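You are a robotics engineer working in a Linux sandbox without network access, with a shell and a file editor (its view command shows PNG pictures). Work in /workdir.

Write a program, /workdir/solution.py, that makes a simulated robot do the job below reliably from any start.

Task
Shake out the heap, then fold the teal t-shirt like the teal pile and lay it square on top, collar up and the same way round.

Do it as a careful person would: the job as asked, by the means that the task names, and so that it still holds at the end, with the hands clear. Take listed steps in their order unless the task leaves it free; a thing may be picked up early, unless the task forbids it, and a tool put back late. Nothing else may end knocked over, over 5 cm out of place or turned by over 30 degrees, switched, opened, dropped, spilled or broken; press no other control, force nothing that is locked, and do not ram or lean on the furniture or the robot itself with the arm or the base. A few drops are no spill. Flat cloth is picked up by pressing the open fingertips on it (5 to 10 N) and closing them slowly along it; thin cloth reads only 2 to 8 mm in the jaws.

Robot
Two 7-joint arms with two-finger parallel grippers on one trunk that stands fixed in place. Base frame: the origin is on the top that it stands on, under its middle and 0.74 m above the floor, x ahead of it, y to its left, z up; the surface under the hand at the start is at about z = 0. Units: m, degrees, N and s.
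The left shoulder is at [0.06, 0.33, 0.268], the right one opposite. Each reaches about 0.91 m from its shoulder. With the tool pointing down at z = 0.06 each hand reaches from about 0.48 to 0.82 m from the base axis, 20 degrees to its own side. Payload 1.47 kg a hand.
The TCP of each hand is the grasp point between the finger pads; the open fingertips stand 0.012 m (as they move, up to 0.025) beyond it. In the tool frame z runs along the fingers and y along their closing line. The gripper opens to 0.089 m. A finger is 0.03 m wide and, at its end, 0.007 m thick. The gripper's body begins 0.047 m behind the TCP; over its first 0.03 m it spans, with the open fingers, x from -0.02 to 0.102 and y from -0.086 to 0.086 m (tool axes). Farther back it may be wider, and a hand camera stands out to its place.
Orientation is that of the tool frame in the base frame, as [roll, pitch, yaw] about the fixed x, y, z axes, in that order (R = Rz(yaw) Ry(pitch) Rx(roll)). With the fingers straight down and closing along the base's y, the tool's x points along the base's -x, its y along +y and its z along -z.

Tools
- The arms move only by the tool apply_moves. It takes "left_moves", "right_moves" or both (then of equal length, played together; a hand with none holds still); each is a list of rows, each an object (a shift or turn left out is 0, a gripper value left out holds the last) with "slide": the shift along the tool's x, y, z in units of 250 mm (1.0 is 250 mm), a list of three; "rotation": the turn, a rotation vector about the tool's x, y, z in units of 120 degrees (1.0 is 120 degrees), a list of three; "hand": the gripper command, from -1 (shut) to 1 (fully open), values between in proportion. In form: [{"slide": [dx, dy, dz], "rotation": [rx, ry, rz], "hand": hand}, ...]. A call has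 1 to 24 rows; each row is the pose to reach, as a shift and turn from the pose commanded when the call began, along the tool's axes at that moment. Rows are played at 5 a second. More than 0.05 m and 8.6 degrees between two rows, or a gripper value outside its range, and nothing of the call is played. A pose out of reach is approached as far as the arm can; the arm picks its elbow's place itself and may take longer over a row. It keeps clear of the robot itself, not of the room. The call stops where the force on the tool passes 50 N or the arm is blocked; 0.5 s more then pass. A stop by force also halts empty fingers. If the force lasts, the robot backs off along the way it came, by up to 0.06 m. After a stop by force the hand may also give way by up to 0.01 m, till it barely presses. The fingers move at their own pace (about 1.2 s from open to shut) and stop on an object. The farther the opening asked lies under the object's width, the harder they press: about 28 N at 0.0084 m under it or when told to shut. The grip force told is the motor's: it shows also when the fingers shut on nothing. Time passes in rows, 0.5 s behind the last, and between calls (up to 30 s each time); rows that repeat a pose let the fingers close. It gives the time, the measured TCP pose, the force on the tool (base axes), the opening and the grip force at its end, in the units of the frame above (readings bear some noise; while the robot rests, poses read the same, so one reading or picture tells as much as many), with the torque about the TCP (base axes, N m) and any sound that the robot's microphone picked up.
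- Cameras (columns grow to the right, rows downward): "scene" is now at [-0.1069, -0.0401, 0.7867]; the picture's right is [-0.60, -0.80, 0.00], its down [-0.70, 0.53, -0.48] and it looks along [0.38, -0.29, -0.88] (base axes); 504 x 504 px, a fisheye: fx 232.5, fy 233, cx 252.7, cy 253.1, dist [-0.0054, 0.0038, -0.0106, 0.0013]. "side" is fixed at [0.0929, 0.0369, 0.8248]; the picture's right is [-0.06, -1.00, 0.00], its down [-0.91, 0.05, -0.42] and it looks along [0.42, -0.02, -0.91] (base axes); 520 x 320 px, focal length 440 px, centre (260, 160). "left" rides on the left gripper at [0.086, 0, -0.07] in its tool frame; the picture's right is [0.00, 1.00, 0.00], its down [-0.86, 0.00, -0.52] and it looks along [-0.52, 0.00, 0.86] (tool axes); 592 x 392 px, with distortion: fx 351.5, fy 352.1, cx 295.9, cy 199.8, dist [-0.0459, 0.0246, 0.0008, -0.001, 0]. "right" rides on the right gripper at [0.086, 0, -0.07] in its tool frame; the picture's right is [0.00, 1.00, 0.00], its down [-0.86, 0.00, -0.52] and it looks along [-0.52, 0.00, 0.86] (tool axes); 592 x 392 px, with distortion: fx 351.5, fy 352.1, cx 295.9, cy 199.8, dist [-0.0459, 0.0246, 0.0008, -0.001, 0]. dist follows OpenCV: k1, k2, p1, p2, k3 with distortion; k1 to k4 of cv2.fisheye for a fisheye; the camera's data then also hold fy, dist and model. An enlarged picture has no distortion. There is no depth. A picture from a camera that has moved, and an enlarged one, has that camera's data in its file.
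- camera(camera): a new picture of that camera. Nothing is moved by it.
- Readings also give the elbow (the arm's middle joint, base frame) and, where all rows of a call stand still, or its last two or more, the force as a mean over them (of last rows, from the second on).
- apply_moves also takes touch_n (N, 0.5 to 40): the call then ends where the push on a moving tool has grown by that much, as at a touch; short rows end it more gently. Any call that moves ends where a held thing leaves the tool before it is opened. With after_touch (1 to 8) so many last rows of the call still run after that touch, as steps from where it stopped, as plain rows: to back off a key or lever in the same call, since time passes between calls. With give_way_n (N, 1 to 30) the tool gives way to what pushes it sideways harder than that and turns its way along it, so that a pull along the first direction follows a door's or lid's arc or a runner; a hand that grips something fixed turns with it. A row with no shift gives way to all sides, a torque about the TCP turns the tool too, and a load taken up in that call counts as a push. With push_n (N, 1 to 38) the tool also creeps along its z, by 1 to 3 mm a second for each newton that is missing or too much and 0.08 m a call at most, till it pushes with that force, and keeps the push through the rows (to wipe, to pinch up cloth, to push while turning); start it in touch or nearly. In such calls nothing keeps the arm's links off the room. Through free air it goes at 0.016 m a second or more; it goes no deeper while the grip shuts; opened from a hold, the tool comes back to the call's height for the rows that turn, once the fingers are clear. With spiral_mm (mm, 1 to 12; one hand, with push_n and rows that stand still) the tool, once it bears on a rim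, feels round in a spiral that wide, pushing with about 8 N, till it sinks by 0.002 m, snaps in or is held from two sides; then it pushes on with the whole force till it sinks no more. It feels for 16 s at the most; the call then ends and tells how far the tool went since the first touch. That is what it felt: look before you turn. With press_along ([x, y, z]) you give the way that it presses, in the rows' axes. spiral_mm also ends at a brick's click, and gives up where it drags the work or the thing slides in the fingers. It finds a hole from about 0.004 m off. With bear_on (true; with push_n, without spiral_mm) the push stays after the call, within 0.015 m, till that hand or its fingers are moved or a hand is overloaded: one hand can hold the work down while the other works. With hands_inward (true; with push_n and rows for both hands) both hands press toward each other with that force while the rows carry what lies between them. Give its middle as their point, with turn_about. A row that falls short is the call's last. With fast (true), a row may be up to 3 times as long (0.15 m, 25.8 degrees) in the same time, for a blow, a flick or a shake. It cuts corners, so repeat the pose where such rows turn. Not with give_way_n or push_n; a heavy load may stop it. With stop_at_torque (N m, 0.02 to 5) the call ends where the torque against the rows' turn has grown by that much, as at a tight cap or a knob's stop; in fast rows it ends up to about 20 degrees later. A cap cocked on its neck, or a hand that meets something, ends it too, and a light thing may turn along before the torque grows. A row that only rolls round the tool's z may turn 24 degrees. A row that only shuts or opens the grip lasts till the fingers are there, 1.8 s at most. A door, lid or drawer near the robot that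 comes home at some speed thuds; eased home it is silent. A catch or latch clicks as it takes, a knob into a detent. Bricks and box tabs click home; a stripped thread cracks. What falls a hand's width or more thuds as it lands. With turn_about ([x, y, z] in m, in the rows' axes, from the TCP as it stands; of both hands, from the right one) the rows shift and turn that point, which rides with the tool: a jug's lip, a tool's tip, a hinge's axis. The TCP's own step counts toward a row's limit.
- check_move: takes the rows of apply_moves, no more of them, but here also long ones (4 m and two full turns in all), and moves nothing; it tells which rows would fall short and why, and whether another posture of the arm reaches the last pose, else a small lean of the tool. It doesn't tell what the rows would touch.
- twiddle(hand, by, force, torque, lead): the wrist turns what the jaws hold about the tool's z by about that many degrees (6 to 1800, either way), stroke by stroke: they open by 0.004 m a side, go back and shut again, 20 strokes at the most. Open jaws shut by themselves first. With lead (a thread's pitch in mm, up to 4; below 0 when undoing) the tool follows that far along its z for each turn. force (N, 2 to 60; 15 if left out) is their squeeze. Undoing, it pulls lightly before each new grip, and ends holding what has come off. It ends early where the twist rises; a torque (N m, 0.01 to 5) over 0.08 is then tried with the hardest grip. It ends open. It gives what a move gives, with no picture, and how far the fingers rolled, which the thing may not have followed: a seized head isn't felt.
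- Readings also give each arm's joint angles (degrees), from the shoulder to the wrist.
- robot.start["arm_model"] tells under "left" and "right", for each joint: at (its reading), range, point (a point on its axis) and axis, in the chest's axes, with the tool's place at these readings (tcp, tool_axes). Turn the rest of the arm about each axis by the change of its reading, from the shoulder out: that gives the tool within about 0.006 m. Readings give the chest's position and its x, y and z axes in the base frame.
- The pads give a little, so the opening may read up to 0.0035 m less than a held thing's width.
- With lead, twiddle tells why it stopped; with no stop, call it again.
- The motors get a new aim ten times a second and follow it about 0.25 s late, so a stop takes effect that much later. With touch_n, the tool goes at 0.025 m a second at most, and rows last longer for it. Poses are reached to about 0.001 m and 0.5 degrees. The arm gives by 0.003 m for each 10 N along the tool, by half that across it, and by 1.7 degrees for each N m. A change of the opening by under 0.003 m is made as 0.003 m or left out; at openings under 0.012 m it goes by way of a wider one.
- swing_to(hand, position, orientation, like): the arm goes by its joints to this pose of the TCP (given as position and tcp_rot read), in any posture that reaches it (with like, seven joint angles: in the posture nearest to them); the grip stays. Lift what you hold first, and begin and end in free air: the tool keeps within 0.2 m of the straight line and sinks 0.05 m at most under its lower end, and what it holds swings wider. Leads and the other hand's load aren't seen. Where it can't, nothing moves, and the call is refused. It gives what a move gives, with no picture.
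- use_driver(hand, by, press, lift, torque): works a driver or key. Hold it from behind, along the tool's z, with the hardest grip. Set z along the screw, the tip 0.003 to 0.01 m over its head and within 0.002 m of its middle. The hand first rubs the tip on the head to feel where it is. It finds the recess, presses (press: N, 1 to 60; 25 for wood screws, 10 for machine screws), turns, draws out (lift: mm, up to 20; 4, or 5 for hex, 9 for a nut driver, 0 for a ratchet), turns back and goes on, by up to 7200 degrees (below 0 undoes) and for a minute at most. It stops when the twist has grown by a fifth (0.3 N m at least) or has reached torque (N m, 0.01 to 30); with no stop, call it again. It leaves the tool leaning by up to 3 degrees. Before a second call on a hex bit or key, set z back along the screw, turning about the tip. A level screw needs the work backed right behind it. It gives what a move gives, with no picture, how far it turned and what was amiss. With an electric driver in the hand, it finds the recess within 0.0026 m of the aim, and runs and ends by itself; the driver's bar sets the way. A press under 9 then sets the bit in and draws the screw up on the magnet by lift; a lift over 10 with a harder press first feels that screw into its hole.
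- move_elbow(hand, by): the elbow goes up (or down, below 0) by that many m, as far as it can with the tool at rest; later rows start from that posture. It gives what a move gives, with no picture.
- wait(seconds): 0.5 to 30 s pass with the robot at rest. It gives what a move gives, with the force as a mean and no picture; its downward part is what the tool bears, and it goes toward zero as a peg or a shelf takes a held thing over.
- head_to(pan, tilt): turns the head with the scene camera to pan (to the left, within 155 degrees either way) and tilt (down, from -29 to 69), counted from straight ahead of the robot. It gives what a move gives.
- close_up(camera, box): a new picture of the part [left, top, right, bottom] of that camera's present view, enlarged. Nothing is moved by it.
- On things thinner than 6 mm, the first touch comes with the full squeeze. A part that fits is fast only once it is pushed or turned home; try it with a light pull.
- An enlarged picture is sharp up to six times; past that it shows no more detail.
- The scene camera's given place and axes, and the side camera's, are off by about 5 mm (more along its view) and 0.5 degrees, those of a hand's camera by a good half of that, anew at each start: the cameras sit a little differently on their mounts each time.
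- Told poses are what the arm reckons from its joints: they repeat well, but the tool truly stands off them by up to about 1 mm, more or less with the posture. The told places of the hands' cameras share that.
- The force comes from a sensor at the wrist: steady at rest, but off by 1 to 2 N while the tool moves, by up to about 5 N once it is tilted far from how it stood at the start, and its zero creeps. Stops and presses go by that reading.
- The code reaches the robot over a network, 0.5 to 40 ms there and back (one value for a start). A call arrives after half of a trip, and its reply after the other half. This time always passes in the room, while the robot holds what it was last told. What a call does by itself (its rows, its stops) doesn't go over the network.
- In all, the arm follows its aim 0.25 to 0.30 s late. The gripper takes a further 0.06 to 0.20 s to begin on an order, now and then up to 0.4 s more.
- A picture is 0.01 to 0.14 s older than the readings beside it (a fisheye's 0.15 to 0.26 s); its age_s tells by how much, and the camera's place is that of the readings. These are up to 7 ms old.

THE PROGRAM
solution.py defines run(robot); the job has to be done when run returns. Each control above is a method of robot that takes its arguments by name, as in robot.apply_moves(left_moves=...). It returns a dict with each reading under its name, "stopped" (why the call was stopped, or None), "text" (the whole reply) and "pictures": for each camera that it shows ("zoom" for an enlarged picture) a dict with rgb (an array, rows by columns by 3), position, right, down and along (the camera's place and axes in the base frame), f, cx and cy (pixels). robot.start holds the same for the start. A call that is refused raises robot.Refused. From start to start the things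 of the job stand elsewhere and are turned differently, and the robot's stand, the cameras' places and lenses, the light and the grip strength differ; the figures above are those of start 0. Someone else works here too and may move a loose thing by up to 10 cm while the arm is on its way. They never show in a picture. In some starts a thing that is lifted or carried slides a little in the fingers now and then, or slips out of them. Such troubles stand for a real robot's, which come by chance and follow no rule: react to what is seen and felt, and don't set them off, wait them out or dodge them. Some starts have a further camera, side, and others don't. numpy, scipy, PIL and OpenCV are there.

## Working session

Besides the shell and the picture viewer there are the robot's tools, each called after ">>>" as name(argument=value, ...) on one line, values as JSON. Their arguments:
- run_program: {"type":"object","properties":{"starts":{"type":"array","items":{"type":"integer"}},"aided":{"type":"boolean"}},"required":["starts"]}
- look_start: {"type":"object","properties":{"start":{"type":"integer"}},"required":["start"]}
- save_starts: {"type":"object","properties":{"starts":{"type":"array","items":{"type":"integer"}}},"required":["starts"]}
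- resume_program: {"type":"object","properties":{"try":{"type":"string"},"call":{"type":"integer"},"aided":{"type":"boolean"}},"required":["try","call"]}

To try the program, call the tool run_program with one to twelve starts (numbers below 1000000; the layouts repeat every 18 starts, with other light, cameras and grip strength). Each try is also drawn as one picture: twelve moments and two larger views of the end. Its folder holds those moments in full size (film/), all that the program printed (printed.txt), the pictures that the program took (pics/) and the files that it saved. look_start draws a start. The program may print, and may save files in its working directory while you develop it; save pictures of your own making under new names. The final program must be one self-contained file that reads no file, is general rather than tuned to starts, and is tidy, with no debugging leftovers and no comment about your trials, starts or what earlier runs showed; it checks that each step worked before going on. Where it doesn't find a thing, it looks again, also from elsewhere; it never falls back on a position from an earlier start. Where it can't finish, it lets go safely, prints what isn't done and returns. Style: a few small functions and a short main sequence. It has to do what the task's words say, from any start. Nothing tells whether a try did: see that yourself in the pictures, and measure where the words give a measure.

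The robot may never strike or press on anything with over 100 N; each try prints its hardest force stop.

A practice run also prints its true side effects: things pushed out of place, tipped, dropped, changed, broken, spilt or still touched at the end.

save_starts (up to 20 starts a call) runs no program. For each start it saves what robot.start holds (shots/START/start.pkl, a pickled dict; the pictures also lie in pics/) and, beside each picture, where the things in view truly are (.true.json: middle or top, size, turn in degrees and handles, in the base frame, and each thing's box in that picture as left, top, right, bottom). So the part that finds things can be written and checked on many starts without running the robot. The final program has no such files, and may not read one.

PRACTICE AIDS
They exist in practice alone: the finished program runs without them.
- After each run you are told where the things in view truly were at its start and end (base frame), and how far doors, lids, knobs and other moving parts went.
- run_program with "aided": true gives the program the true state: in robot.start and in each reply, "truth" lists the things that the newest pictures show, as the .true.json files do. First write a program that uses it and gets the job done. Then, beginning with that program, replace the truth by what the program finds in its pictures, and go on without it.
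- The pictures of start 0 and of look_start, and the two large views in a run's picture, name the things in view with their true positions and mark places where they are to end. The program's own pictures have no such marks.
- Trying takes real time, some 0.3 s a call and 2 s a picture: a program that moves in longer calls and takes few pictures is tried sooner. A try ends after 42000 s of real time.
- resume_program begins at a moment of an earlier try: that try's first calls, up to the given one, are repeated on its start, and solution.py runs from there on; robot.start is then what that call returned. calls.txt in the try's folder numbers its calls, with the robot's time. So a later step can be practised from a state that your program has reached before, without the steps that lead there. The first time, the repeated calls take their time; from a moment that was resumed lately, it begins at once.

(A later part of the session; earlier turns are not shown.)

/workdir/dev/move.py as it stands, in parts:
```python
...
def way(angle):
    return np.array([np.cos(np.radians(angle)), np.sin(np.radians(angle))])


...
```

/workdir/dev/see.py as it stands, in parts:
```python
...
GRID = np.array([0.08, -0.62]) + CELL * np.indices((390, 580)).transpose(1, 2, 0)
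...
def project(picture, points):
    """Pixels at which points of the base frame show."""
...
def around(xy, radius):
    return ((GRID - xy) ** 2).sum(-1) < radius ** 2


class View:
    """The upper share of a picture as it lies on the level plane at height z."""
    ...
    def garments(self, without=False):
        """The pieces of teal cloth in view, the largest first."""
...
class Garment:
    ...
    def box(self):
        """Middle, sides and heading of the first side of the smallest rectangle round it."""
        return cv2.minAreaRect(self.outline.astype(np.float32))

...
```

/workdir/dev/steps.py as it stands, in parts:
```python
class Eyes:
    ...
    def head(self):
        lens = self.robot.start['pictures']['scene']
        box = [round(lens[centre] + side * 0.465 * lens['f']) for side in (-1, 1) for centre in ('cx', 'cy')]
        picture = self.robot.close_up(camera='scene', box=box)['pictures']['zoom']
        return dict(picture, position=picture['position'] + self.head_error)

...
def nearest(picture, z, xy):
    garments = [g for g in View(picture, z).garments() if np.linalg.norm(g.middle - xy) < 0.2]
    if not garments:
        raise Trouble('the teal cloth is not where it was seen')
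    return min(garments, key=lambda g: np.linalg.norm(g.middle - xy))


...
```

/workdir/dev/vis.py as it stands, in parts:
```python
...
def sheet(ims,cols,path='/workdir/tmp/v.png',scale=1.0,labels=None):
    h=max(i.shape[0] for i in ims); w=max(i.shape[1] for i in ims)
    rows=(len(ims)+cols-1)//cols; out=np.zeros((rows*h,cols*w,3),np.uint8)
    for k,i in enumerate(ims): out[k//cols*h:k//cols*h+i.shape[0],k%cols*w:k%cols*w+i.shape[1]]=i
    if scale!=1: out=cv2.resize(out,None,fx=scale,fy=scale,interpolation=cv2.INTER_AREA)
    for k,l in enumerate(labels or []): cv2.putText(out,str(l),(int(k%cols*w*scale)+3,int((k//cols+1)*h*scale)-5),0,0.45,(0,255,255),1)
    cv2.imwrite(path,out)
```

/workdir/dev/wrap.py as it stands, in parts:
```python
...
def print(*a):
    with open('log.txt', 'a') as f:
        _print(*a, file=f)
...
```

>>> run_program(starts=[41,42,43,45,46,48])

```text
start 41: the program ran to its end; ended at 176 s after 103 calls; force stops 0; side effects: none; picture: runs/021_start41/film.png
truly, at the start (base frame, m): teal t-shirt middle [0.441, -0.067, 0.032], its own corners (two of the hem, then the upper outer ends) [[0.445, -0.146, 0.001], [0.436, -0.074, 0.001], [0.539, -0.018, 0.001], [0.364, -0.122, 0.001]], the middle of its top edge [0.463, 0.017, 0.005], 21% lying open; folded teal t-shirt middle [0.288, 0.194, 0.031], turned -97.0 degrees; folded teal t-shirt middle [0.287, 0.191, 0.01], turned -100.0 degrees; storm peg middle [0.36, 0.37, 0.008], turned -82.0 degrees; storm peg middle [0.42, 0.37, 0.008], turned -100.0 degrees; laundry tray middle [0.61, 0.256, 0.03], turned -89.0 degrees; peg tin middle [0.25, 0.37, 0.02], turned -90.0 degrees
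truly, at the end (base frame, m): teal t-shirt middle [0.283, 0.198, 0.056], its own corners (two of the hem, then the upper outer ends) [[0.374, 0.242, 0.045], [0.357, 0.138, 0.046], [0.321, 0.145, 0.065], [0.324, 0.19, 0.051]], the middle of its top edge [0.4, 0.19, 0.043], 28% lying open; folded orange shorts middle [0.329, -0.624, 0.024], turned -89.0 degrees; storm peg middle [0.36, 0.37, 0.008], turned -82.0 degrees; folded orange shorts middle [0.309, -0.627, 0.008], turned -91.0 degrees; peg tin middle [0.25, 0.37, 0.02], turned -90.0 degrees; storm peg middle [0.42, 0.37, 0.008], turned -100.0 degrees; folded teal t-shirt middle [0.288, 0.194, 0.031], turned -97.0 degrees; folded teal t-shirt middle [0.287, 0.191, 0.01], turned -100.0 degrees; orange shorts middle [0.613, -0.6, 0.038], its own corners (two of the hem, then the upper outer ends) [[0.568, -0.589, 0.005], [0.577, -0.719, 0.005], [0.681, -0.718, 0.01], [0.707, -0.57, 0.006]], the middle of its top edge [0.634, -0.675, 0.005], 18% lying open; laundry tray middle [0.62, -0.62, 0.03], turned -90.0 degrees; laundry tray middle [0.61, 0.256, 0.03], turned -89.0 degrees
The shirt lies folded on the pile.

start 42: the program ran to its end; ended at 174 s after 102 calls; force stops 0; side effects: none; picture: runs/021_start42/film.png
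truly, at the start (base frame, m): teal t-shirt middle [0.391, -0.017, 0.032], its own corners (two of the hem, then the upper outer ends) [[0.395, -0.096, 0.001], [0.386, -0.024, 0.001], [0.489, 0.032, 0.001], [0.314, -0.072, 0.001]], the middle of its top edge [0.413, 0.067, 0.005], 21% lying open; folded teal t-shirt middle [0.293, 0.237, 0.031], turned -76.0 degrees; folded teal t-shirt middle [0.292, 0.246, 0.01], turned -78.0 degrees; storm peg middle [0.37, 0.42, 0.008], turned -100.0 degrees; storm peg middle [0.31, 0.42, 0.008], turned -82.0 degrees; laundry tray middle [0.57, 0.31, 0.03], turned -90.0 degrees; peg tin middle [0.2, 0.42, 0.02], turned -90.0 degrees
truly, at the end (base frame, m): teal t-shirt middle [0.283, 0.23, 0.056], its own corners (two of the hem, then the upper outer ends) [[0.351, 0.307, 0.047], [0.358, 0.213, 0.056], [0.352, 0.232, 0.052], [0.331, 0.255, 0.053]], the middle of its top edge [0.397, 0.252, 0.043], 28% lying open; folded orange shorts middle [0.279, -0.574, 0.024], turned -89.0 degrees; storm peg middle [0.31, 0.42, 0.008], turned -82.0 degrees; storm peg middle [0.37, 0.42, 0.008], turned -100.0 degrees; folded orange shorts middle [0.259, -0.577, 0.008], turned -91.0 degrees; peg tin middle [0.2, 0.42, 0.02], turned -90.0 degrees; folded teal t-shirt middle [0.293, 0.237, 0.031], turned -76.0 degrees; folded teal t-shirt middle [0.292, 0.246, 0.01], turned -78.0 degrees; orange shorts middle [0.563, -0.55, 0.038], its own corners (two of the hem, then the upper outer ends) [[0.518, -0.539, 0.005], [0.527, -0.669, 0.005], [0.631, -0.668, 0.01], [0.657, -0.52, 0.006]], the middle of its top edge [0.584, -0.625, 0.005], 18% lying open; laundry tray middle [0.57, -0.57, 0.03], turned -90.0 degrees; laundry tray middle [0.57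, 0.31, 0.03], turned -90.0 degrees
The shirt lies folded on the pile.

start 43: the program ran to its end; ended at 176 s after 103 calls; force stops 0; side effects: none; picture: runs/021_start43/film.png
truly, at the start (base frame, m): teal t-shirt middle [0.441, 0.033, 0.032], its own corners (two of the hem, then the upper outer ends) [[0.445, -0.046, 0.001], [0.436, 0.026, 0.001], [0.539, 0.082, 0.001], [0.364, -0.022, 0.001]], the middle of its top edge [0.463, 0.117, 0.005], 21% lying open; folded teal t-shirt middle [0.284, 0.28, 0.031], turned -94.0 degrees; folded teal t-shirt middle [0.283, 0.279, 0.01], turned -97.0 degrees; laundry tray middle [0.6, 0.337, 0.03], turned -88.0 degrees; storm peg middle [0.42, 0.47, 0.008], turned -100.0 degrees; storm peg middle [0.36, 0.47, 0.008], turned -82.0 degrees; peg tin middle [0.25, 0.47, 0.02], turned -90.0 degrees
truly, at the end (base frame, m): teal t-shirt middle [0.28, 0.285, 0.056], its own corners (two of the hem, then the upper outer ends) [[0.347, 0.332, 0.052], [0.358, 0.221, 0.048], [0.324, 0.265, 0.052], [0.308, 0.308, 0.057]], the middle of its top edge [0.394, 0.277, 0.043], 29% lying open; folded orange shorts middle [0.329, -0.524, 0.024], turned -89.0 degrees; folded orange shorts middle [0.309, -0.527, 0.008], turned -91.0 degrees; storm peg middle [0.36, 0.47, 0.008], turned -82.0 degrees; peg tin middle [0.25, 0.47, 0.02], turned -90.0 degrees; folded teal t-shirt middle [0.284, 0.28, 0.031], turned -94.0 degrees; storm peg middle [0.42, 0.47, 0.008], turned -100.0 degrees; folded teal t-shirt middle [0.283, 0.279, 0.01], turned -97.0 degrees; orange shorts middle [0.613, -0.5, 0.038], its own corners (two of the hem, then the upper outer ends) [[0.568, -0.489, 0.005], [0.577, -0.619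, 0.005], [0.681, -0.618, 0.01], [0.707, -0.47, 0.006]], the middle of its top edge [0.634, -0.575, 0.005], 18% lying open; laundry tray middle [0.6, 0.337, 0.03], turned -88.0 degrees; laundry tray middle [0.62, -0.52, 0.03], turned -90.0 degrees
The shirt lies folded on the pile.

start 45: the program ran to its end; ended at 168 s after 103 calls; force stops 0; side effects: none; picture: runs/021_start45/film.png
truly, at the start (base frame, m): teal t-shirt middle [0.441, -0.067, 0.032], its own corners (two of the hem, then the upper outer ends) [[0.445, -0.146, 0.001], [0.436, -0.074, 0.001], [0.539, -0.018, 0.001], [0.364, -0.122, 0.001]], the middle of its top edge [0.463, 0.017, 0.005], 21% lying open; folded teal t-shirt middle [0.326, 0.198, 0.031], turned -89.0 degrees; folded teal t-shirt middle [0.325, 0.201, 0.01], turned -92.0 degrees; orange shorts middle [0.613, -0.6, 0.038], its own corners (two of the hem, then the upper outer ends) [[0.568, -0.589, 0.005], [0.577, -0.719, 0.005], [0.681, -0.718, 0.01], [0.707, -0.57, 0.006]], the middle of its top edge [0.634, -0.675, 0.005], 18% lying open; folded orange shorts middle [0.329, -0.624, 0.024], turned -89.0 degrees; folded orange shorts middle [0.309, -0.627, 0.008], turned -91.0 degrees; laundry tray middle [0.62, -0.62, 0.03], turned -90.0 degrees; laundry tray middle [0.593, 0.233, 0.03], turned -88.0 degrees; storm peg middle [0.36, 0.37, 0.008], turned -82.0 degrees; storm peg middle [0.42, 0.37, 0.008], turned -100.0 degrees; peg tin middle [0.25, 0.37, 0.02], turned -90.0 degrees
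truly, at the end (base frame, m): teal t-shirt middle [0.318, 0.198, 0.056], its own corners (two of the hem, then the upper outer ends) [[0.405, 0.25, 0.054], [0.411, 0.155, 0.051], [0.373, 0.185, 0.057], [0.358, 0.217, 0.048]], the middle of its top edge [0.426, 0.198, 0.043], 27% lying open; folded orange shorts middle [0.329, -0.624, 0.024], turned -89.0 degrees; storm peg middle [0.36, 0.37, 0.008], turned -82.0 degrees; folded orange shorts middle [0.309, -0.627, 0.008], turned -91.0 degrees; peg tin middle [0.25, 0.37, 0.02], turned -90.0 degrees; storm peg middle [0.42, 0.37, 0.008], turned -100.0 degrees; folded teal t-shirt middle [0.326, 0.198, 0.031], turned -89.0 degrees; folded teal t-shirt middle [0.325, 0.201, 0.01], turned -92.0 degrees; orange shorts middle [0.613, -0.6, 0.038], its own corners (two of the hem, then the upper outer ends) [[0.568, -0.589, 0.005], [0.577, -0.719, 0.005], [0.681, -0.718, 0.01], [0.707, -0.57, 0.006]], the middle of its top edge [0.634, -0.675, 0.005], 18% lying open; laundry tray middle [0.62, -0.62, 0.03], turned -90.0 degrees; laundry tray middle [0.593, 0.233, 0.03], turned -88.0 degrees
The shirt lies folded on the pile.

start 46: the program ran to its end; ended at 175 s after 102 calls; force stops 0; side effects: none; picture: runs/021_start46/film.png
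truly, at the start (base frame, m): teal t-shirt middle [0.441, -0.067, 0.032], its own corners (two of the hem, then the upper outer ends) [[0.445, -0.146, 0.001], [0.436, -0.074, 0.001], [0.539, -0.018, 0.001], [0.364, -0.122, 0.001]], the middle of its top edge [0.463, 0.017, 0.005], 21% lying open; folded teal t-shirt middle [0.344, 0.176, 0.031], turned -83.0 degrees; laundry tray middle [0.615, 0.244, 0.03], turned -91.0 degrees; folded teal t-shirt middle [0.344, 0.184, 0.01], turned -85.0 degrees
truly, at the end (base frame, m): teal t-shirt middle [0.331, 0.173, 0.059], its own corners (two of the hem, then the upper outer ends) [[0.354, 0.233, 0.046], [0.408, 0.134, 0.051], [0.379, 0.17, 0.05], [0.36, 0.235, 0.045]], the middle of its top edge [0.452, 0.193, 0.043], 28% lying open; folded orange shorts middle [0.329, -0.624, 0.024], turned -89.0 degrees; storm peg middle [0.36, 0.37, 0.008], turned -82.0 degrees; folded orange shorts middle [0.309, -0.627, 0.008], turned -91.0 degrees; peg tin middle [0.25, 0.37, 0.02], turned -90.0 degrees; storm peg middle [0.42, 0.37, 0.008], turned -100.0 degrees; folded teal t-shirt middle [0.344, 0.176, 0.031], turned -83.0 degrees; folded teal t-shirt middle [0.344, 0.184, 0.01], turned -85.0 degrees; orange shorts middle [0.613, -0.6, 0.038], its own corners (two of the hem, then the upper outer ends) [[0.568, -0.589, 0.005], [0.577, -0.719, 0.005], [0.681, -0.718, 0.01], [0.707, -0.57, 0.006]], the middle of its top edge [0.634, -0.675, 0.005], 18% lying open; laundry tray middle [0.62, -0.62, 0.03], turned -90.0 degrees; laundry tray middle [0.615, 0.244, 0.03], turned -91.0 degrees
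The shirt lies folded on the pile.

start 48: the program ran to its end; ended at 171 s after 101 calls; force stops 0; side effects: none; picture: runs/021_start48/film.png
truly, at the start (base frame, m): teal t-shirt middle [0.459, -0.073, 0.032], its own corners (two of the hem, then the upper outer ends) [[0.455, 0.006, 0.001], [0.464, -0.066, 0.001], [0.361, -0.123, 0.001], [0.536, -0.018, 0.001]], the middle of its top edge [0.437, -0.157, 0.005], 20% lying open; folded teal t-shirt middle [0.31, 0.172, 0.031], turned -89.0 degrees; folded teal t-shirt middle [0.309, 0.175, 0.01], turned -92.0 degrees; laundry tray middle [0.608, 0.236, 0.03], turned -94.0 degrees; storm peg middle [0.36, 0.37, 0.008], turned -82.0 degrees; storm peg middle [0.42, 0.37, 0.008], turned -100.0 degrees
truly, at the end (base frame, m): teal t-shirt middle [0.3, 0.169, 0.056], its own corners (two of the hem, then the upper outer ends) [[0.393, 0.231, 0.05], [0.392, 0.131, 0.048], [0.349, 0.146, 0.052], [0.331, 0.171, 0.054]], the middle of its top edge [0.408, 0.183, 0.043], 27% lying open; folded orange shorts middle [0.329, -0.624, 0.024], turned -89.0 degrees; folded orange shorts middle [0.309, -0.627, 0.008], turned -91.0 degrees; storm peg middle [0.36, 0.37, 0.008], turned -82.0 degrees; peg tin middle [0.25, 0.37, 0.02], turned -90.0 degrees; storm peg middle [0.42, 0.37, 0.008], turned -100.0 degrees; folded teal t-shirt middle [0.31, 0.172, 0.031], turned -89.0 degrees; folded teal t-shirt middle [0.309, 0.175, 0.01], turned -92.0 degrees; orange shorts middle [0.613, -0.6, 0.038], its own corners (two of the hem, then the upper outer ends) [[0.568, -0.589, 0.005], [0.577, -0.719, 0.005], [0.681, -0.718, 0.01], [0.707, -0.57, 0.006]], the middle of its top edge [0.634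, -0.675, 0.005], 18% lying open; laundry tray middle [0.62, -0.62, 0.03], turned -90.0 degrees; laundry tray middle [0.608, 0.236, 0.03], turned -94.0 degrees
The shirt lies folded on the pile.
```

```bash
cd /workdir; cp solution.py tmp/solution_021.py; ls runs/021_start41/pics | tail -12; cat runs/021_start41/pics/$(ls runs/021_start41/pics | grep json | tail -1)
```

```text
084_right.json
084_right.png
094_zoom.json
094_zoom.png
099_left.json
099_left.png
100_right.json
100_right.png
113_zoom.json
113_zoom.png
124_left.json
124_left.png
{"position": [0.3992, 0.1987, 0.4609], "right": [0.0007, -1.0, 0.0059], "down": [-0.9209, 0.0016, 0.3897], "along": [-0.3897, -0.0058, -0.9209], "f": 351.5, "cx": 295.9, "cy": 199.8, "fy": 352.1, "dist": [-0.0459, 0.0246, 0.0008, -0.001, 0], "model": "radial", "age_s": 0.023}
```

```bash
cd /workdir; ls runs/021_start41/pics | grep png | tr '\n' ' '; cat dev/t1.py | head -20; cat > dev/t20.py <<'E'
"""t20.py RUN...: unaided runs: final top view in the frame of the pile as first seen, with measures"""
import sys,glob,json,cv2,numpy as np; sys.path.insert(0,'/workdir/dev'); import vis
exec(open('/workdir/dev/head.py').read()+open('/workdir/dev/see.py').read()+open('/workdir/dev/steps.py').read())
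def load(f):
    p=json.load(open(f[:-3]+'json')); p['rgb']=cv2.imread(f)[:,:,::-1].copy(); p['position']=np.array(p['position']); return p
def rect(p,c,ang,z,res=0.001,h=0.15):
    a=np.arange(h,-h,-res); U,V=np.meshgrid(a,a,indexing='ij')
    P=c+U[...,None]*way(ang)+V[...,None]*way(ang+90)
    uv=project(p,np.dstack([P,np.full(U.shape,z)])).astype(np.float32)
    im=cv2.remap(p['rgb'][:,:,::-1].copy(),uv,None,cv2.INTER_CUBIC)
    im=np.clip(im*min(2.5,200/np.percentile(im,90)),0,255).astype(np.uint8)
    px=lambda u,v:(int(round((h-v)/res)),int(round((h-u)/res)))
    cv2.rectangle(im,px(0.107,0.088),px(-0.107,-0.088),(255,255,0),1)
    cv2.rectangle(im,px(0.1145+0.015,0.0945+0.015),px(-0.1145-0.015,-0.0945-0.015),(0,0,255),1)
    return im
ims=[];labels=[]
for d in sum([sorted(glob.glob('/workdir/runs/%s*/'%r)) for r in sys.argv[1:]],[]):
    ps=[load(f) for f in sorted(glob.glob(d+'pics/*_left.png'))]
    tops=[p for p in ps if abs(p['position'][2]-0.44)<0.006]; ends=[p for p in ps if abs(p['position'][2]-0.46)<0.006]
    if not ends: print(d,'no end'); continue
    xy=tops[1]['position'][:2]-(0.11,0)
    top=nearest(tops[1],0.038,xy); m,sides,ang=top.box(); m=np.array(m)
    q=max(range(4),key=lambda k:way(ang+90*k)@(m-top.motif)); ang+=90*q
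    for p in ends:
        g=nearest(p,0.06,xy); u,v=(g.outline-m)@way(ang),(g.outline-m)@way(ang+90); b=g.box()
        w=lambda lo,hi:'%+.0f/%+.0f'%(1000*v[(u>lo)&(u<hi)].max(),1000*v[(u>lo)&(u<hi)].min())
        print(d[14:-1],'pile %.0fx%.0f'%(1000*sides[q%2],1000*sides[1-q%2]),'u %+.0f/%+.0f'%(1000*u.max(),1000*u.min()),'v far',w(0.02,0.2),'near',w(-0.2,-0.07),'box %.0fx%.0f turn %+.1f fill %.2f'%(1000*max(b[1]),1000*min(b[1]),(b[2]-ang+45)%90-45,g.area/np.prod(b[1])),'print %+.0f %+.0f'%(1000*(g.motif-top.motif)@way(ang),1000*(g.motif-top.motif)@way(ang+90)))
        ims.append(rect(p,m,ang,0.06)); labels.append(d[14:-1])
vis.sheet(ims,6 if len(ims)>8 else 3 if len(ims)<7 else 4,labels=labels)
E
python dev/t20.py 021
```

```text
000_left.png 000_right.png 000_scene.png 000_side.png 003_left.png 004_right.png 006_zoom.png 007_zoom.png 010_left.png 012_left.png 014_zoom.png 018_left.png 023_left.png 024_right.png 034_zoom.png 041_zoom.png 046_left.png 047_right.png 061_zoom.png 066_left.png 067_right.png 078_zoom.png 083_left.png 084_right.png 094_zoom.png 099_left.png 100_right.png 113_zoom.png 124_left.png import sys,glob,pickle,time; sys.path.insert(0,'/workdir/dev')
exec("".join(open("/workdir/dev/%s.py"%n).read() for n in ("head","move","see","steps")))
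import vis
def show(view,marks=(),lines=(),crop=(0.12,0.78,-0.52,0.4)):
    im=view.rgb[:,:,::-1].copy(); im=np.clip(im*min(2.5,190/np.percentile(im[view.seen],90)),0,255).astype(np.uint8)
    px=lambda q:tuple(int(round(t)) for t in ((np.array(q)-GRID[0,0])/CELL)[::-1])
    for g in view.garments():
        for q in g.outline: im[px(q)[::-1]]=(0,0,255)
    for a,b in lines: cv2.line(im,px(a),px(b),(255,255,0),1)
    for m in marks:
        if m is not None: cv2.circle(im,px(m),2,(255,0,255),-1)
    (j0,i0),(j1,i1)=px((crop[0],crop[2])),px((crop[1],crop[3]))
    return im[i0:i1,j0:j1][::-1,::-1].copy()Traceback (most recent call last):
  File "/workdir/dev/t20.py", line 23, in <module>
    q=max(range(4),key=lambda k:way(ang+90*k)@(m-top.motif)); ang+=90*q
  File "/workdir/dev/t20.py", line 23, in <lambda>
    q=max(range(4),key=lambda k:way(ang+90*k)@(m-top.motif)); ang+=90*q
                                ^^^
NameError: name 'way' is not defined
```

View /workdir/tmp/v.png

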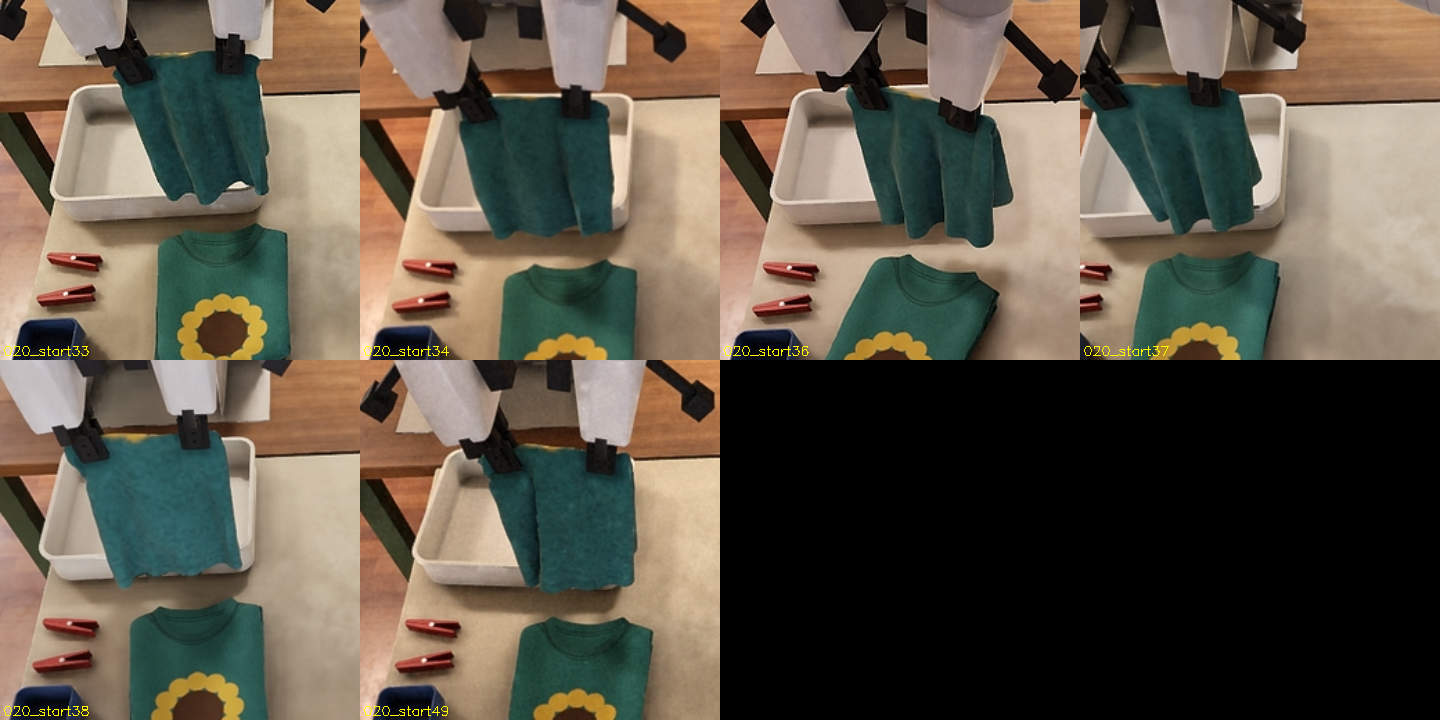

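```bash
cd /workdir; sed -i "s#^exec(open.*#exec(''.join(open('/workdir/dev/%s.py'%n).read() for n in ('head','move','see','steps')))#" dev/t20.py; rm tmp/v.png; python dev/t20.py 021
```

```text
021_start41 pile 214x176 u +121/-115 v far +101/-87 near +87/-85 box 232x186 turn +3.6 fill 0.91 print +3 +5
021_start42 pile 217x180 u +117/-117 v far +89/-102 near +87/-86 box 233x191 turn -0.1 fill 0.89 print -2 -5
021_start43 pile 215x178 u +122/-115 v far +107/-96 near +89/-86 box 232x204 turn +2.8 fill 0.87 print +3 +1
021_start45 pile 217x180 u +113/-115 v far +96/-101 near +93/-88 box 228x196 turn -1.2 fill 0.90 print -6 -0
021_start46 pile 217x179 u +123/-119 v far +96/-92 near +90/-86 box 237x190 turn +3.3 fill 0.89 print -3 -3
021_start48 pile 211x175 u +114/-114 v far +90/-94 near +81/-91 box 226x184 turn +1.0 fill 0.89 print -2 -6
```

View /workdir/tmp/v.png

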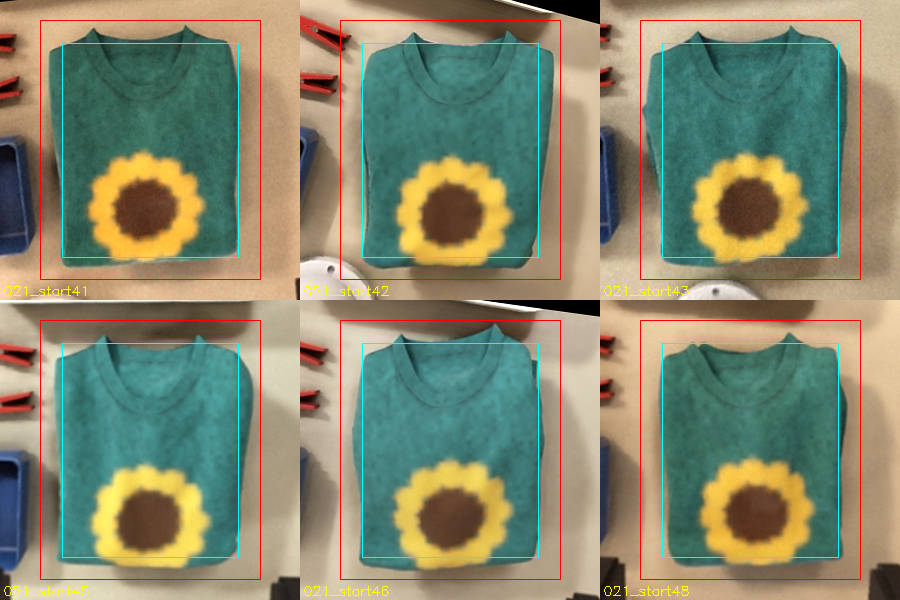

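```bash
cd /workdir; ls shots | tr '\n' ' '; ls shots/$(ls shots | head -1) shots/$(ls shots | head -1)/pics; head -c 700 shots/$(ls shots | head -1)/pics/*left.true.json
```

```text
0 1 10 11 12 13 14 15 16 17 2 3 4 5 6 7 8 9 shots/0:
pics
start.pkl

shots/0/pics:
000_left.json
000_left.png
000_left.true.json
000_right.json
000_right.png
000_right.true.json
000_scene.json
000_scene.png
000_scene.true.json
000_side.json
000_side.png
000_side.true.json
{"time_s": 0.0, "things": [{"name": "teal t-shirt", "centre": [0.441, -0.067, 0.032], "corners": [[0.39, -0.168, 0.004], [0.558, -0.019, 0.008], [0.485, 0.031, 0.002], [0.341, -0.138, 0.004]], "top_z": 0.111, "own_corners": [[0.445, -0.146, 0.001], [0.436, -0.074, 0.001], [0.539, -0.018, 0.001], [0.364, -0.122, 0.001]], "lies_open": 0.21, "neck": [0.463, 0.017, 0.005], "box": [-7, -2, 216, 192]}, {"name": "folded teal t-shirt", "centre": [0.304, 0.184, 0.031], "size": [0.189, 0.229, 0.021], "yaw": -110.0, "tilt": 0, "foot_top_z": [0.021, 0.042], "box": [261, -2, 476, 71]}, {"name": "folded teal t-shirt", "centre": [0.303, 0.191, 0.01], "size": [0.189, 0.229, 0.021], "yaw": -113.0, "tilt": 0,
```

>>> save_starts(starts=[1000,1001,1002,1003,1004,1005,1006,1007,1008,1009,1010,1011,1012,1013,1014,1015,1016,1017,1018,1019])

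```text
shots/1000: start.pkl, pics/000_scene.true.json, pics/000_right.true.json, pics/000_left.true.json, pics/000_side.true.json
shots/1001: start.pkl, pics/000_scene.true.json, pics/000_right.true.json, pics/000_left.true.json, pics/000_side.true.json
shots/1002: start.pkl, pics/000_scene.true.json, pics/000_right.true.json, pics/000_left.true.json, pics/000_side.true.json
shots/1003: start.pkl, pics/000_scene.true.json, pics/000_right.true.json, pics/000_left.true.json, pics/000_side.true.json
shots/1004: start.pkl, pics/000_scene.true.json, pics/000_right.true.json, pics/000_left.true.json, pics/000_side.true.json
shots/1005: start.pkl, pics/000_scene.true.json, pics/000_right.true.json, pics/000_left.true.json, pics/000_side.true.json
shots/1006: start.pkl, pics/000_scene.true.json, pics/000_right.true.json, pics/000_left.true.json, pics/000_side.true.json
shots/1007: start.pkl, pics/000_scene.true.json, pics/000_right.true.json, pics/000_left.true.json, pics/000_side.true.json
shots/1008: start.pkl, pics/000_scene.true.json, pics/000_right.true.json, pics/000_left.true.json, pics/000_side.true.json
shots/1009: start.pkl, pics/000_scene.true.json, pics/000_right.true.json, pics/000_left.true.json, pics/000_side.true.json
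shots/1010: start.pkl, pics/000_scene.true.json, pics/000_right.true.json, pics/000_left.true.json, pics/000_side.true.json
shots/1011: start.pkl, pics/000_scene.true.json, pics/000_right.true.json, pics/000_left.true.json, pics/000_side.true.json
shots/1012: start.pkl, pics/000_scene.true.json, pics/000_right.true.json, pics/000_left.true.json, pics/000_side.true.json
shots/1013: start.pkl, pics/000_scene.true.json, pics/000_right.true.json, pics/000_left.true.json, pics/000_side.true.json
shots/1014: start.pkl, pics/000_scene.true.json, pics/000_right.true.json, pics/000_left.true.json, pics/000_side.true.json
shots/1015: start.pkl, pics/000_scene.true.json, pics/000_right.true.json, pics/000_left.true.json, pics/000_side.true.json
shots/1016: start.pkl, pics/000_scene.true.json, pics/000_right.true.json, pics/000_left.true.json, pics/000_side.true.json
shots/1017: start.pkl, pics/000_scene.true.json, pics/000_right.true.json, pics/000_left.true.json, pics/000_side.true.json
shots/1018: start.pkl, pics/000_scene.true.json, pics/000_right.true.json, pics/000_left.true.json, pics/000_side.true.json
shots/1019: start.pkl, pics/000_scene.true.json, pics/000_right.true.json, pics/000_left.true.json, pics/000_side.true.json
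```

>>> save_starts(starts=[52020,52021,52022,52023,52024,52025,52026,52027,52028,52029,52030,52031,52032,52033,52034,52035,52036,52037,52038,52039])

```text
shots/52020: start.pkl, pics/000_scene.true.json, pics/000_right.true.json, pics/000_left.true.json, pics/000_side.true.json
shots/52021: start.pkl, pics/000_scene.true.json, pics/000_right.true.json, pics/000_left.true.json, pics/000_side.true.json
shots/52022: start.pkl, pics/000_scene.true.json, pics/000_right.true.json, pics/000_left.true.json, pics/000_side.true.json
shots/52023: start.pkl, pics/000_scene.true.json, pics/000_right.true.json, pics/000_left.true.json, pics/000_side.true.json
shots/52024: start.pkl, pics/000_scene.true.json, pics/000_right.true.json, pics/000_left.true.json, pics/000_side.true.json
shots/52025: start.pkl, pics/000_scene.true.json, pics/000_right.true.json, pics/000_left.true.json, pics/000_side.true.json
shots/52026: start.pkl, pics/000_scene.true.json, pics/000_right.true.json, pics/000_left.true.json, pics/000_side.true.json
shots/52027: start.pkl, pics/000_scene.true.json, pics/000_right.true.json, pics/000_left.true.json, pics/000_side.true.json
shots/52028: start.pkl, pics/000_scene.true.json, pics/000_right.true.json, pics/000_left.true.json, pics/000_side.true.json
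shots/52029: start.pkl, pics/000_scene.true.json, pics/000_right.true.json, pics/000_left.true.json, pics/000_side.true.json
shots/52030: start.pkl, pics/000_scene.true.json, pics/000_right.true.json, pics/000_left.true.json, pics/000_side.true.json
shots/52031: start.pkl, pics/000_scene.true.json, pics/000_right.true.json, pics/000_left.true.json, pics/000_side.true.json
shots/52032: start.pkl, pics/000_scene.true.json, pics/000_right.true.json, pics/000_left.true.json, pics/000_side.true.json
shots/52033: start.pkl, pics/000_scene.true.json, pics/000_right.true.json, pics/000_left.true.json, pics/000_side.true.json
shots/52034: start.pkl, pics/000_scene.true.json, pics/000_right.true.json, pics/000_left.true.json, pics/000_side.true.json
shots/52035: start.pkl, pics/000_scene.true.json, pics/000_right.true.json, pics/000_left.true.json, pics/000_side.true.json
shots/52036: start.pkl, pics/000_scene.true.json, pics/000_right.true.json, pics/000_left.true.json, pics/000_side.true.json
shots/52037: start.pkl, pics/000_scene.true.json, pics/000_right.true.json, pics/000_left.true.json, pics/000_side.true.json
shots/52038: start.pkl, pics/000_scene.true.json, pics/000_right.true.json, pics/000_left.true.json, pics/000_side.true.json
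shots/52039: start.pkl, pics/000_scene.true.json, pics/000_right.true.json, pics/000_left.true.json, pics/000_side.true.json
```

>>> save_starts(starts=[731040,731041,731042,731043,731044,731045,731046,731047,731048,731049,731050,731051,731052,731053,731054,731055,731056,731057,731058,731059])

```text
shots/731040: start.pkl, pics/000_scene.true.json, pics/000_right.true.json, pics/000_left.true.json, pics/000_side.true.json
shots/731041: start.pkl, pics/000_scene.true.json, pics/000_right.true.json, pics/000_left.true.json, pics/000_side.true.json
shots/731042: start.pkl, pics/000_scene.true.json, pics/000_right.true.json, pics/000_left.true.json, pics/000_side.true.json
shots/731043: start.pkl, pics/000_scene.true.json, pics/000_right.true.json, pics/000_left.true.json, pics/000_side.true.json
shots/731044: start.pkl, pics/000_scene.true.json, pics/000_right.true.json, pics/000_left.true.json, pics/000_side.true.json
shots/731045: start.pkl, pics/000_scene.true.json, pics/000_right.true.json, pics/000_left.true.json, pics/000_side.true.json
shots/731046: start.pkl, pics/000_scene.true.json, pics/000_right.true.json, pics/000_left.true.json, pics/000_side.true.json
shots/731047: start.pkl, pics/000_scene.true.json, pics/000_right.true.json, pics/000_left.true.json, pics/000_side.true.json
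shots/731048: start.pkl, pics/000_scene.true.json, pics/000_right.true.json, pics/000_left.true.json, pics/000_side.true.json
shots/731049: start.pkl, pics/000_scene.true.json, pics/000_right.true.json, pics/000_left.true.json, pics/000_side.true.json
shots/731050: start.pkl, pics/000_scene.true.json, pics/000_right.true.json, pics/000_left.true.json, pics/000_side.true.json
shots/731051: start.pkl, pics/000_scene.true.json, pics/000_right.true.json, pics/000_left.true.json, pics/000_side.true.json
shots/731052: start.pkl, pics/000_scene.true.json, pics/000_right.true.json, pics/000_left.true.json, pics/000_side.true.json
shots/731053: start.pkl, pics/000_scene.true.json, pics/000_right.true.json, pics/000_left.true.json, pics/000_side.true.json
shots/731054: start.pkl, pics/000_scene.true.json, pics/000_right.true.json, pics/000_left.true.json, pics/000_side.true.json
shots/731055: start.pkl, pics/000_scene.true.json, pics/000_right.true.json, pics/000_left.true.json, pics/000_side.true.json
shots/731056: start.pkl, pics/000_scene.true.json, pics/000_right.true.json, pics/000_left.true.json, pics/000_side.true.json
shots/731057: start.pkl, pics/000_scene.true.json, pics/000_right.true.json, pics/000_left.true.json, pics/000_side.true.json
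shots/731058: start.pkl, pics/000_scene.true.json, pics/000_right.true.json, pics/000_left.true.json, pics/000_side.true.json
shots/731059: start.pkl, pics/000_scene.true.json, pics/000_right.true.json, pics/000_left.true.json, pics/000_side.true.json
```

```bash
cd /workdir; cat > dev/t21.py <<'E'
import sys,glob,json,pickle,cv2,numpy as np; sys.path.insert(0,'/workdir/dev'); import vis
exec(''.join(open('/workdir/dev/%s.py'%n).read() for n in ('head','move','see','steps')))
rows={'scene':[], 'left':[], 'right':[]}; ims=[]; labels=[]
for d in sorted(glob.glob('/workdir/shots/*/'),key=lambda d:int(d.split('/')[-2])):
    s=pickle.load(open(d+'start.pkl','rb')); n=int(d.split('/')[-2])
    for cam in rows:
        p=s['pictures'][cam]; rgb=cv2.GaussianBlur(p['rgb'].astype(np.float32),(0,0),0.8); r,g,b=np.moveaxis(rgb,-1,0)
        T=json.load(open(d+'pics/000_%s.true.json'%cam))['things']
        box=np.zeros(r.shape,bool)
        for t in T:
            if 'teal' in t['name']:
                l,u,rr,bb=[max(0,int(x)) for x in t['box']]; box[u:bb,l:rr]=True
        loose=cv2.erode(((g>1.08*r)&box&(g>12)).astype(np.uint8),np.ones((5,5)))>0
        if loose.sum()<150: continue
        near=cv2.morphologyEx(loose.astype(np.uint8),cv2.MORPH_CLOSE,np.ones((61,61) if cam!='scene' else (21,21)))>0
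        yl=cv2.erode((near&(g>1.4*b)&(r>g)&(g>np.median(g[loose])*1.1)).astype(np.uint8),np.ones((3,3)))>0
        table=box&~(cv2.dilate(near.astype(np.uint8),np.ones((9,9)))>0)&(g>np.median(g[loose]))
        q=lambda a,m,k=50:np.percentile(a[m],k) if m.sum()>10 else np.nan
        rows[cam].append([n,q((g-2)/(r+.1),loose,10),q(g/(b+.1),loose,5),q((g-10)/(b+.1),yl),q(r/(g+.1),yl,80),q(r/(g+.1),yl,20),q((g-10)/(b+.1),table,50),q((g-2)/(r+.1),table,90),q(g,loose),q(g,table)])
    if n>100: ims.append(cv2.resize(s['pictures']['left']['rgb'][:,:,::-1],(178,118))); labels.append(str(n))
names='teal g/r(>1.22), teal g/b(>.7), yel g/b(>1.8), yel r/g(<1.45), yel r/g(>1), table g/b(<1.8), table g/r(<1.22), teal g, table g'.split(', ')
for cam,v in rows.items():
    v=np.array(v); print(cam,len(v))
    for k,nm in enumerate(names):
        c=v[:,k+1]; print('  %-18s'%nm,np.nanpercentile(c,[0,5,50,95,100]).round(2),int(v[np.nanargmin(c),0]),int(v[np.nanargmax(c),0]))
vis.sheet(ims,10,labels=labels)
E
python dev/t21.py
```

```text
Traceback (most recent call last):
  File "/workdir/dev/t21.py", line 12, in <module>
    l,u,rr,bb=[max(0,int(x)) for x in t['box']]; box[u:bb,l:rr]=True
                                      ~^^^^^^^
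KeyError: 'box'
```

View /workdir/tmp/v.png

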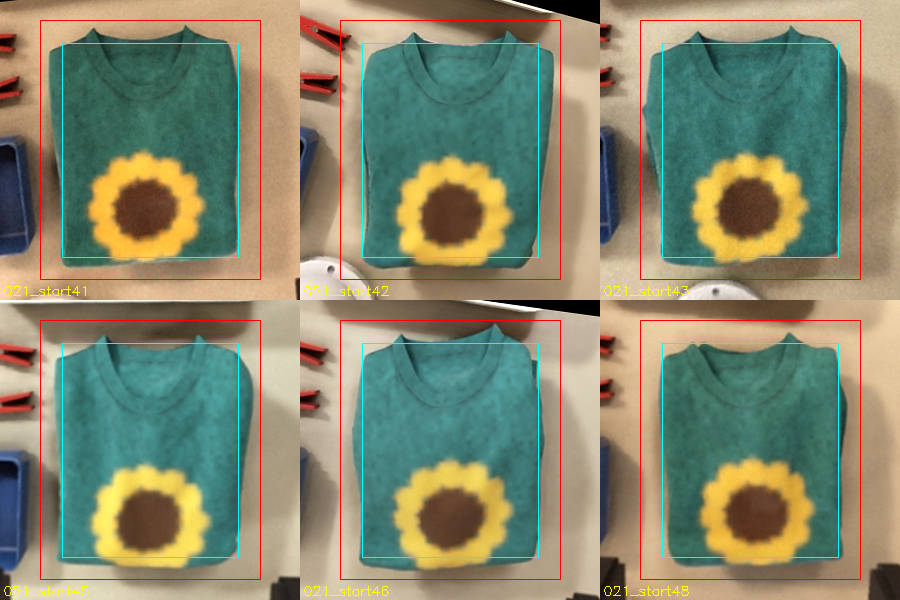

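```bash
cd /workdir; sed -i "s/if 'teal' in t\['name'\]:/if 'teal' in t['name'] and 'box' in t:/" dev/t21.py; rm tmp/v.png; python dev/t21.py
```

```text
scene 78
  teal g/r(>1.22)    [1.47 1.53 1.64 1.75 1.77] 1004 3
  teal g/b(>.7)      [0.89 0.93 1.01 1.09 1.15] 731043 52031
  yel g/b(>1.8)      [1.62 1.7  1.81 1.95 2.04] 1013 731040
  yel r/g(<1.45)     [1.1  1.11 1.18 1.26 1.29] 9 731042
  yel r/g(>1)        [1.08 1.09 1.14 1.21 1.22] 9 52029
  table g/b(<1.8)    [1.04 1.08 1.13 1.19 1.25] 2 52027
  table g/r(<1.22)   [0.81 0.85 0.89 0.94 0.97] 52037 1019
  teal g             [ 69.72  73.39  89.22 115.34 134.29] 52031 8
  table g            [108.8  116.66 138.51 170.8  188.65] 0 8
left 78
  teal g/r(>1.22)    [1.36 1.43 1.57 1.68 1.74] 6 52036
  teal g/b(>.7)      [0.93 0.97 1.02 1.1  1.12] 0 731053
  yel g/b(>1.8)      [1.38 1.5  1.92 2.6  2.65] 731043 52030
  yel r/g(<1.45)     [1.06 1.14 1.22 1.34 1.4 ] 1013 52025
  yel r/g(>1)        [1.04 1.09 1.16 1.27 1.33] 1013 52025
  table g/b(<1.8)    [1.05 1.08 1.15 1.2  1.22] 1019 731053
  table g/r(<1.22)   [0.84 0.85 0.88 0.93 0.94] 731043 52036
  teal g             [ 60.46  74.4   90.62 120.58 135.26] 1009 1019
  table g            [103.81 127.01 150.54 188.53 207.26] 1009 1019
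right 78
  teal g/r(>1.22)    [1.1  1.41 1.49 1.6  1.63] 731047 1001
  teal g/b(>.7)      [0.86 0.92 1.   1.07 1.1 ] 731047 10
  yel g/b(>1.8)      [1.75 1.84 2.11 2.48 2.69] 1013 52030
  yel r/g(<1.45)     [1.1  1.14 1.26 1.42 1.48] 15 52025
  yel r/g(>1)        [1.06 1.1  1.2  1.33 1.37] 15 1004
  table g/b(<1.8)    [1.04 1.06 1.13 1.19 1.22] 731059 1018
  table g/r(<1.22)   [0.83 0.86 0.89 0.94 0.97] 731057 15
  teal g             [ 55.66  60.44  74.09  99.81 110.56] 10 731047
  table g            [115.09 121.52 141.23 174.12 181.28] 4 1014
```

View /workdir/tmp/v.png

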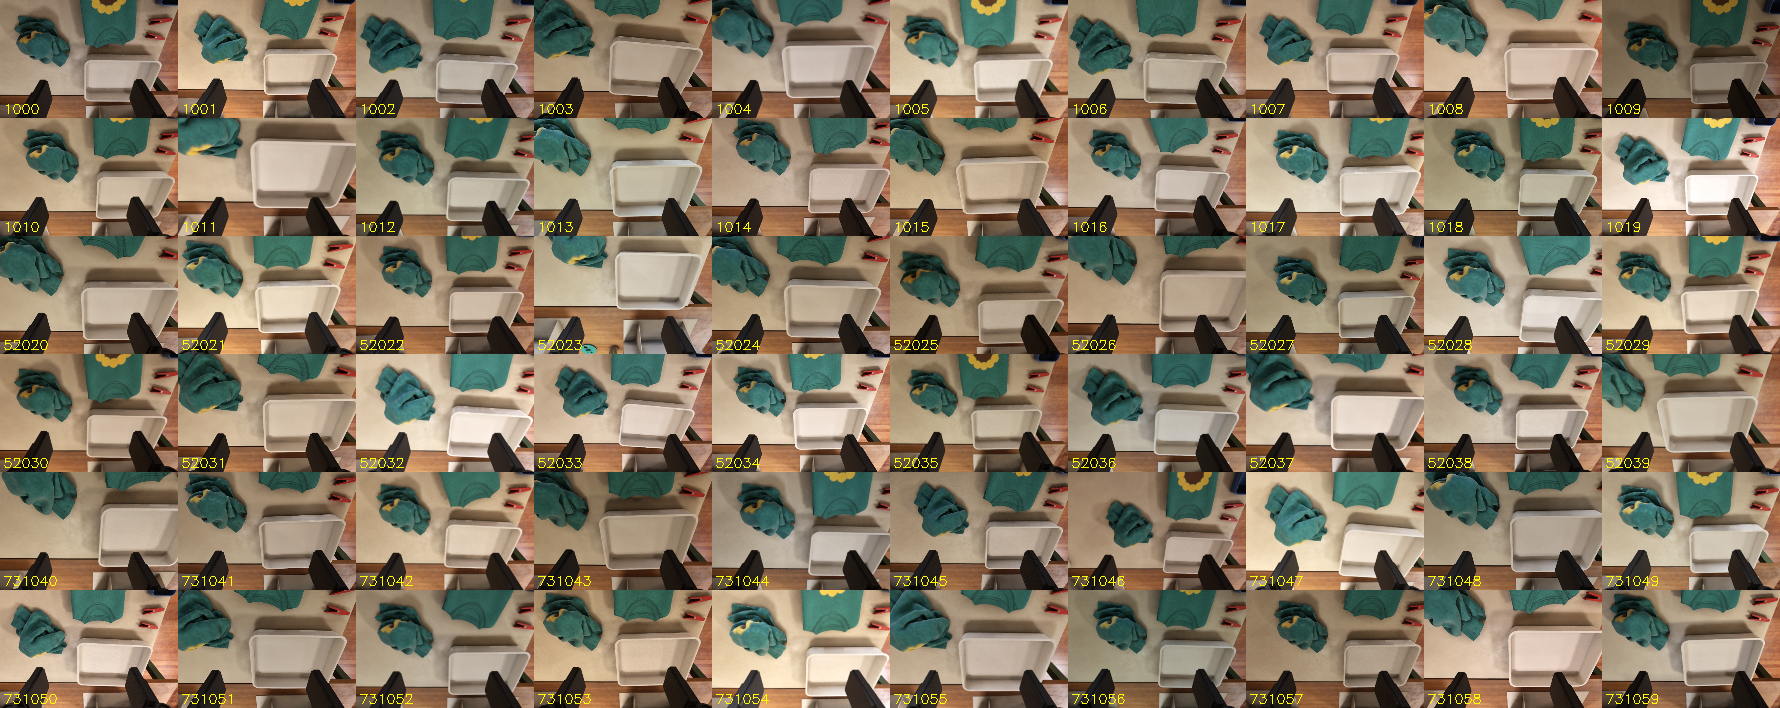

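```bash
cd /workdir; cat > dev/t22.py <<'E'
import sys,glob,json,pickle,cv2,numpy as np; sys.path.insert(0,'/workdir/dev'); import vis
exec(''.join(open('/workdir/dev/%s.py'%n).read() for n in ('head','move','see','steps')))
R={'head':[], 'left':[], 'wood':[]}
for d in sorted(glob.glob('/workdir/runs/01[4-9]_start*/')+glob.glob('/workdir/runs/020_start*/')):
    for k,fs in (('head',sorted(glob.glob(d+'*start_scene.pkl'))[:1]),('left',sorted(glob.glob(d+'*start_left.pkl'))[2:3])):
        for f in fs:
            p=pickle.load(open(f,'rb'))[0]; v=View(p,0.038); g=max(v.garments(),key=lambda g:g.motif_area)
            ring=around(g.motif,0.046)&~around(g.motif,0.034); r,gg,b=v.rgb[ring].T
            R[k].append([int(d.split('start')[1][:-1]),np.percentile((gg-10)/b,20),np.median((gg-10)/b),np.percentile(r/gg,10),np.percentile(r/gg,90),g.motif_area*100])
            if k=='head':
                m=v.seen&(GRID[...,0]>0.8); r,gg,b=v.rgb[m].T; w=(r>1.3*gg)
                R['wood'].append([0,np.median(((gg-10)/b)[w]),np.percentile(((gg-10)/b)[w],95),np.percentile((r/gg)[w],5),np.median((r/gg)[w]),0])
for k,v in R.items():
    v=np.array(v); print(k,len(v)); print(np.percentile(v[:,1:],[0,10,50,90,100],axis=0).T.round(2), v[v[:,1].argmin(),0],v[v[:,4].argmax(),0])
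E
python dev/t22.py
```

```text
head 37
[[1.98 2.01 2.12 2.24 2.3 ]
 [2.28 2.35 2.48 2.63 2.75]
 [1.12 1.17 1.2  1.26 1.33]
 [1.18 1.26 1.29 1.34 1.4 ]
 [0.94 1.   1.03 1.06 1.11]] 22.0 50.0
left 36
[[1.95 1.99 2.11 2.23 2.28]
 [2.28 2.35 2.53 2.67 2.85]
 [1.14 1.16 1.21 1.26 1.28]
 [1.19 1.22 1.27 1.34 1.35]
 [0.87 0.88 0.9  0.92 0.94]] 39.0 0.0
wood 37
[[1.23 1.27 1.36 1.46 1.5 ]
 [1.36 1.38 1.52 1.69 1.77]
 [1.31 1.32 1.38 1.42 1.49]
 [1.36 1.4  1.46 1.52 1.62]
 [0.   0.   0.   0.   0.  ]] 0.0 0.0
```

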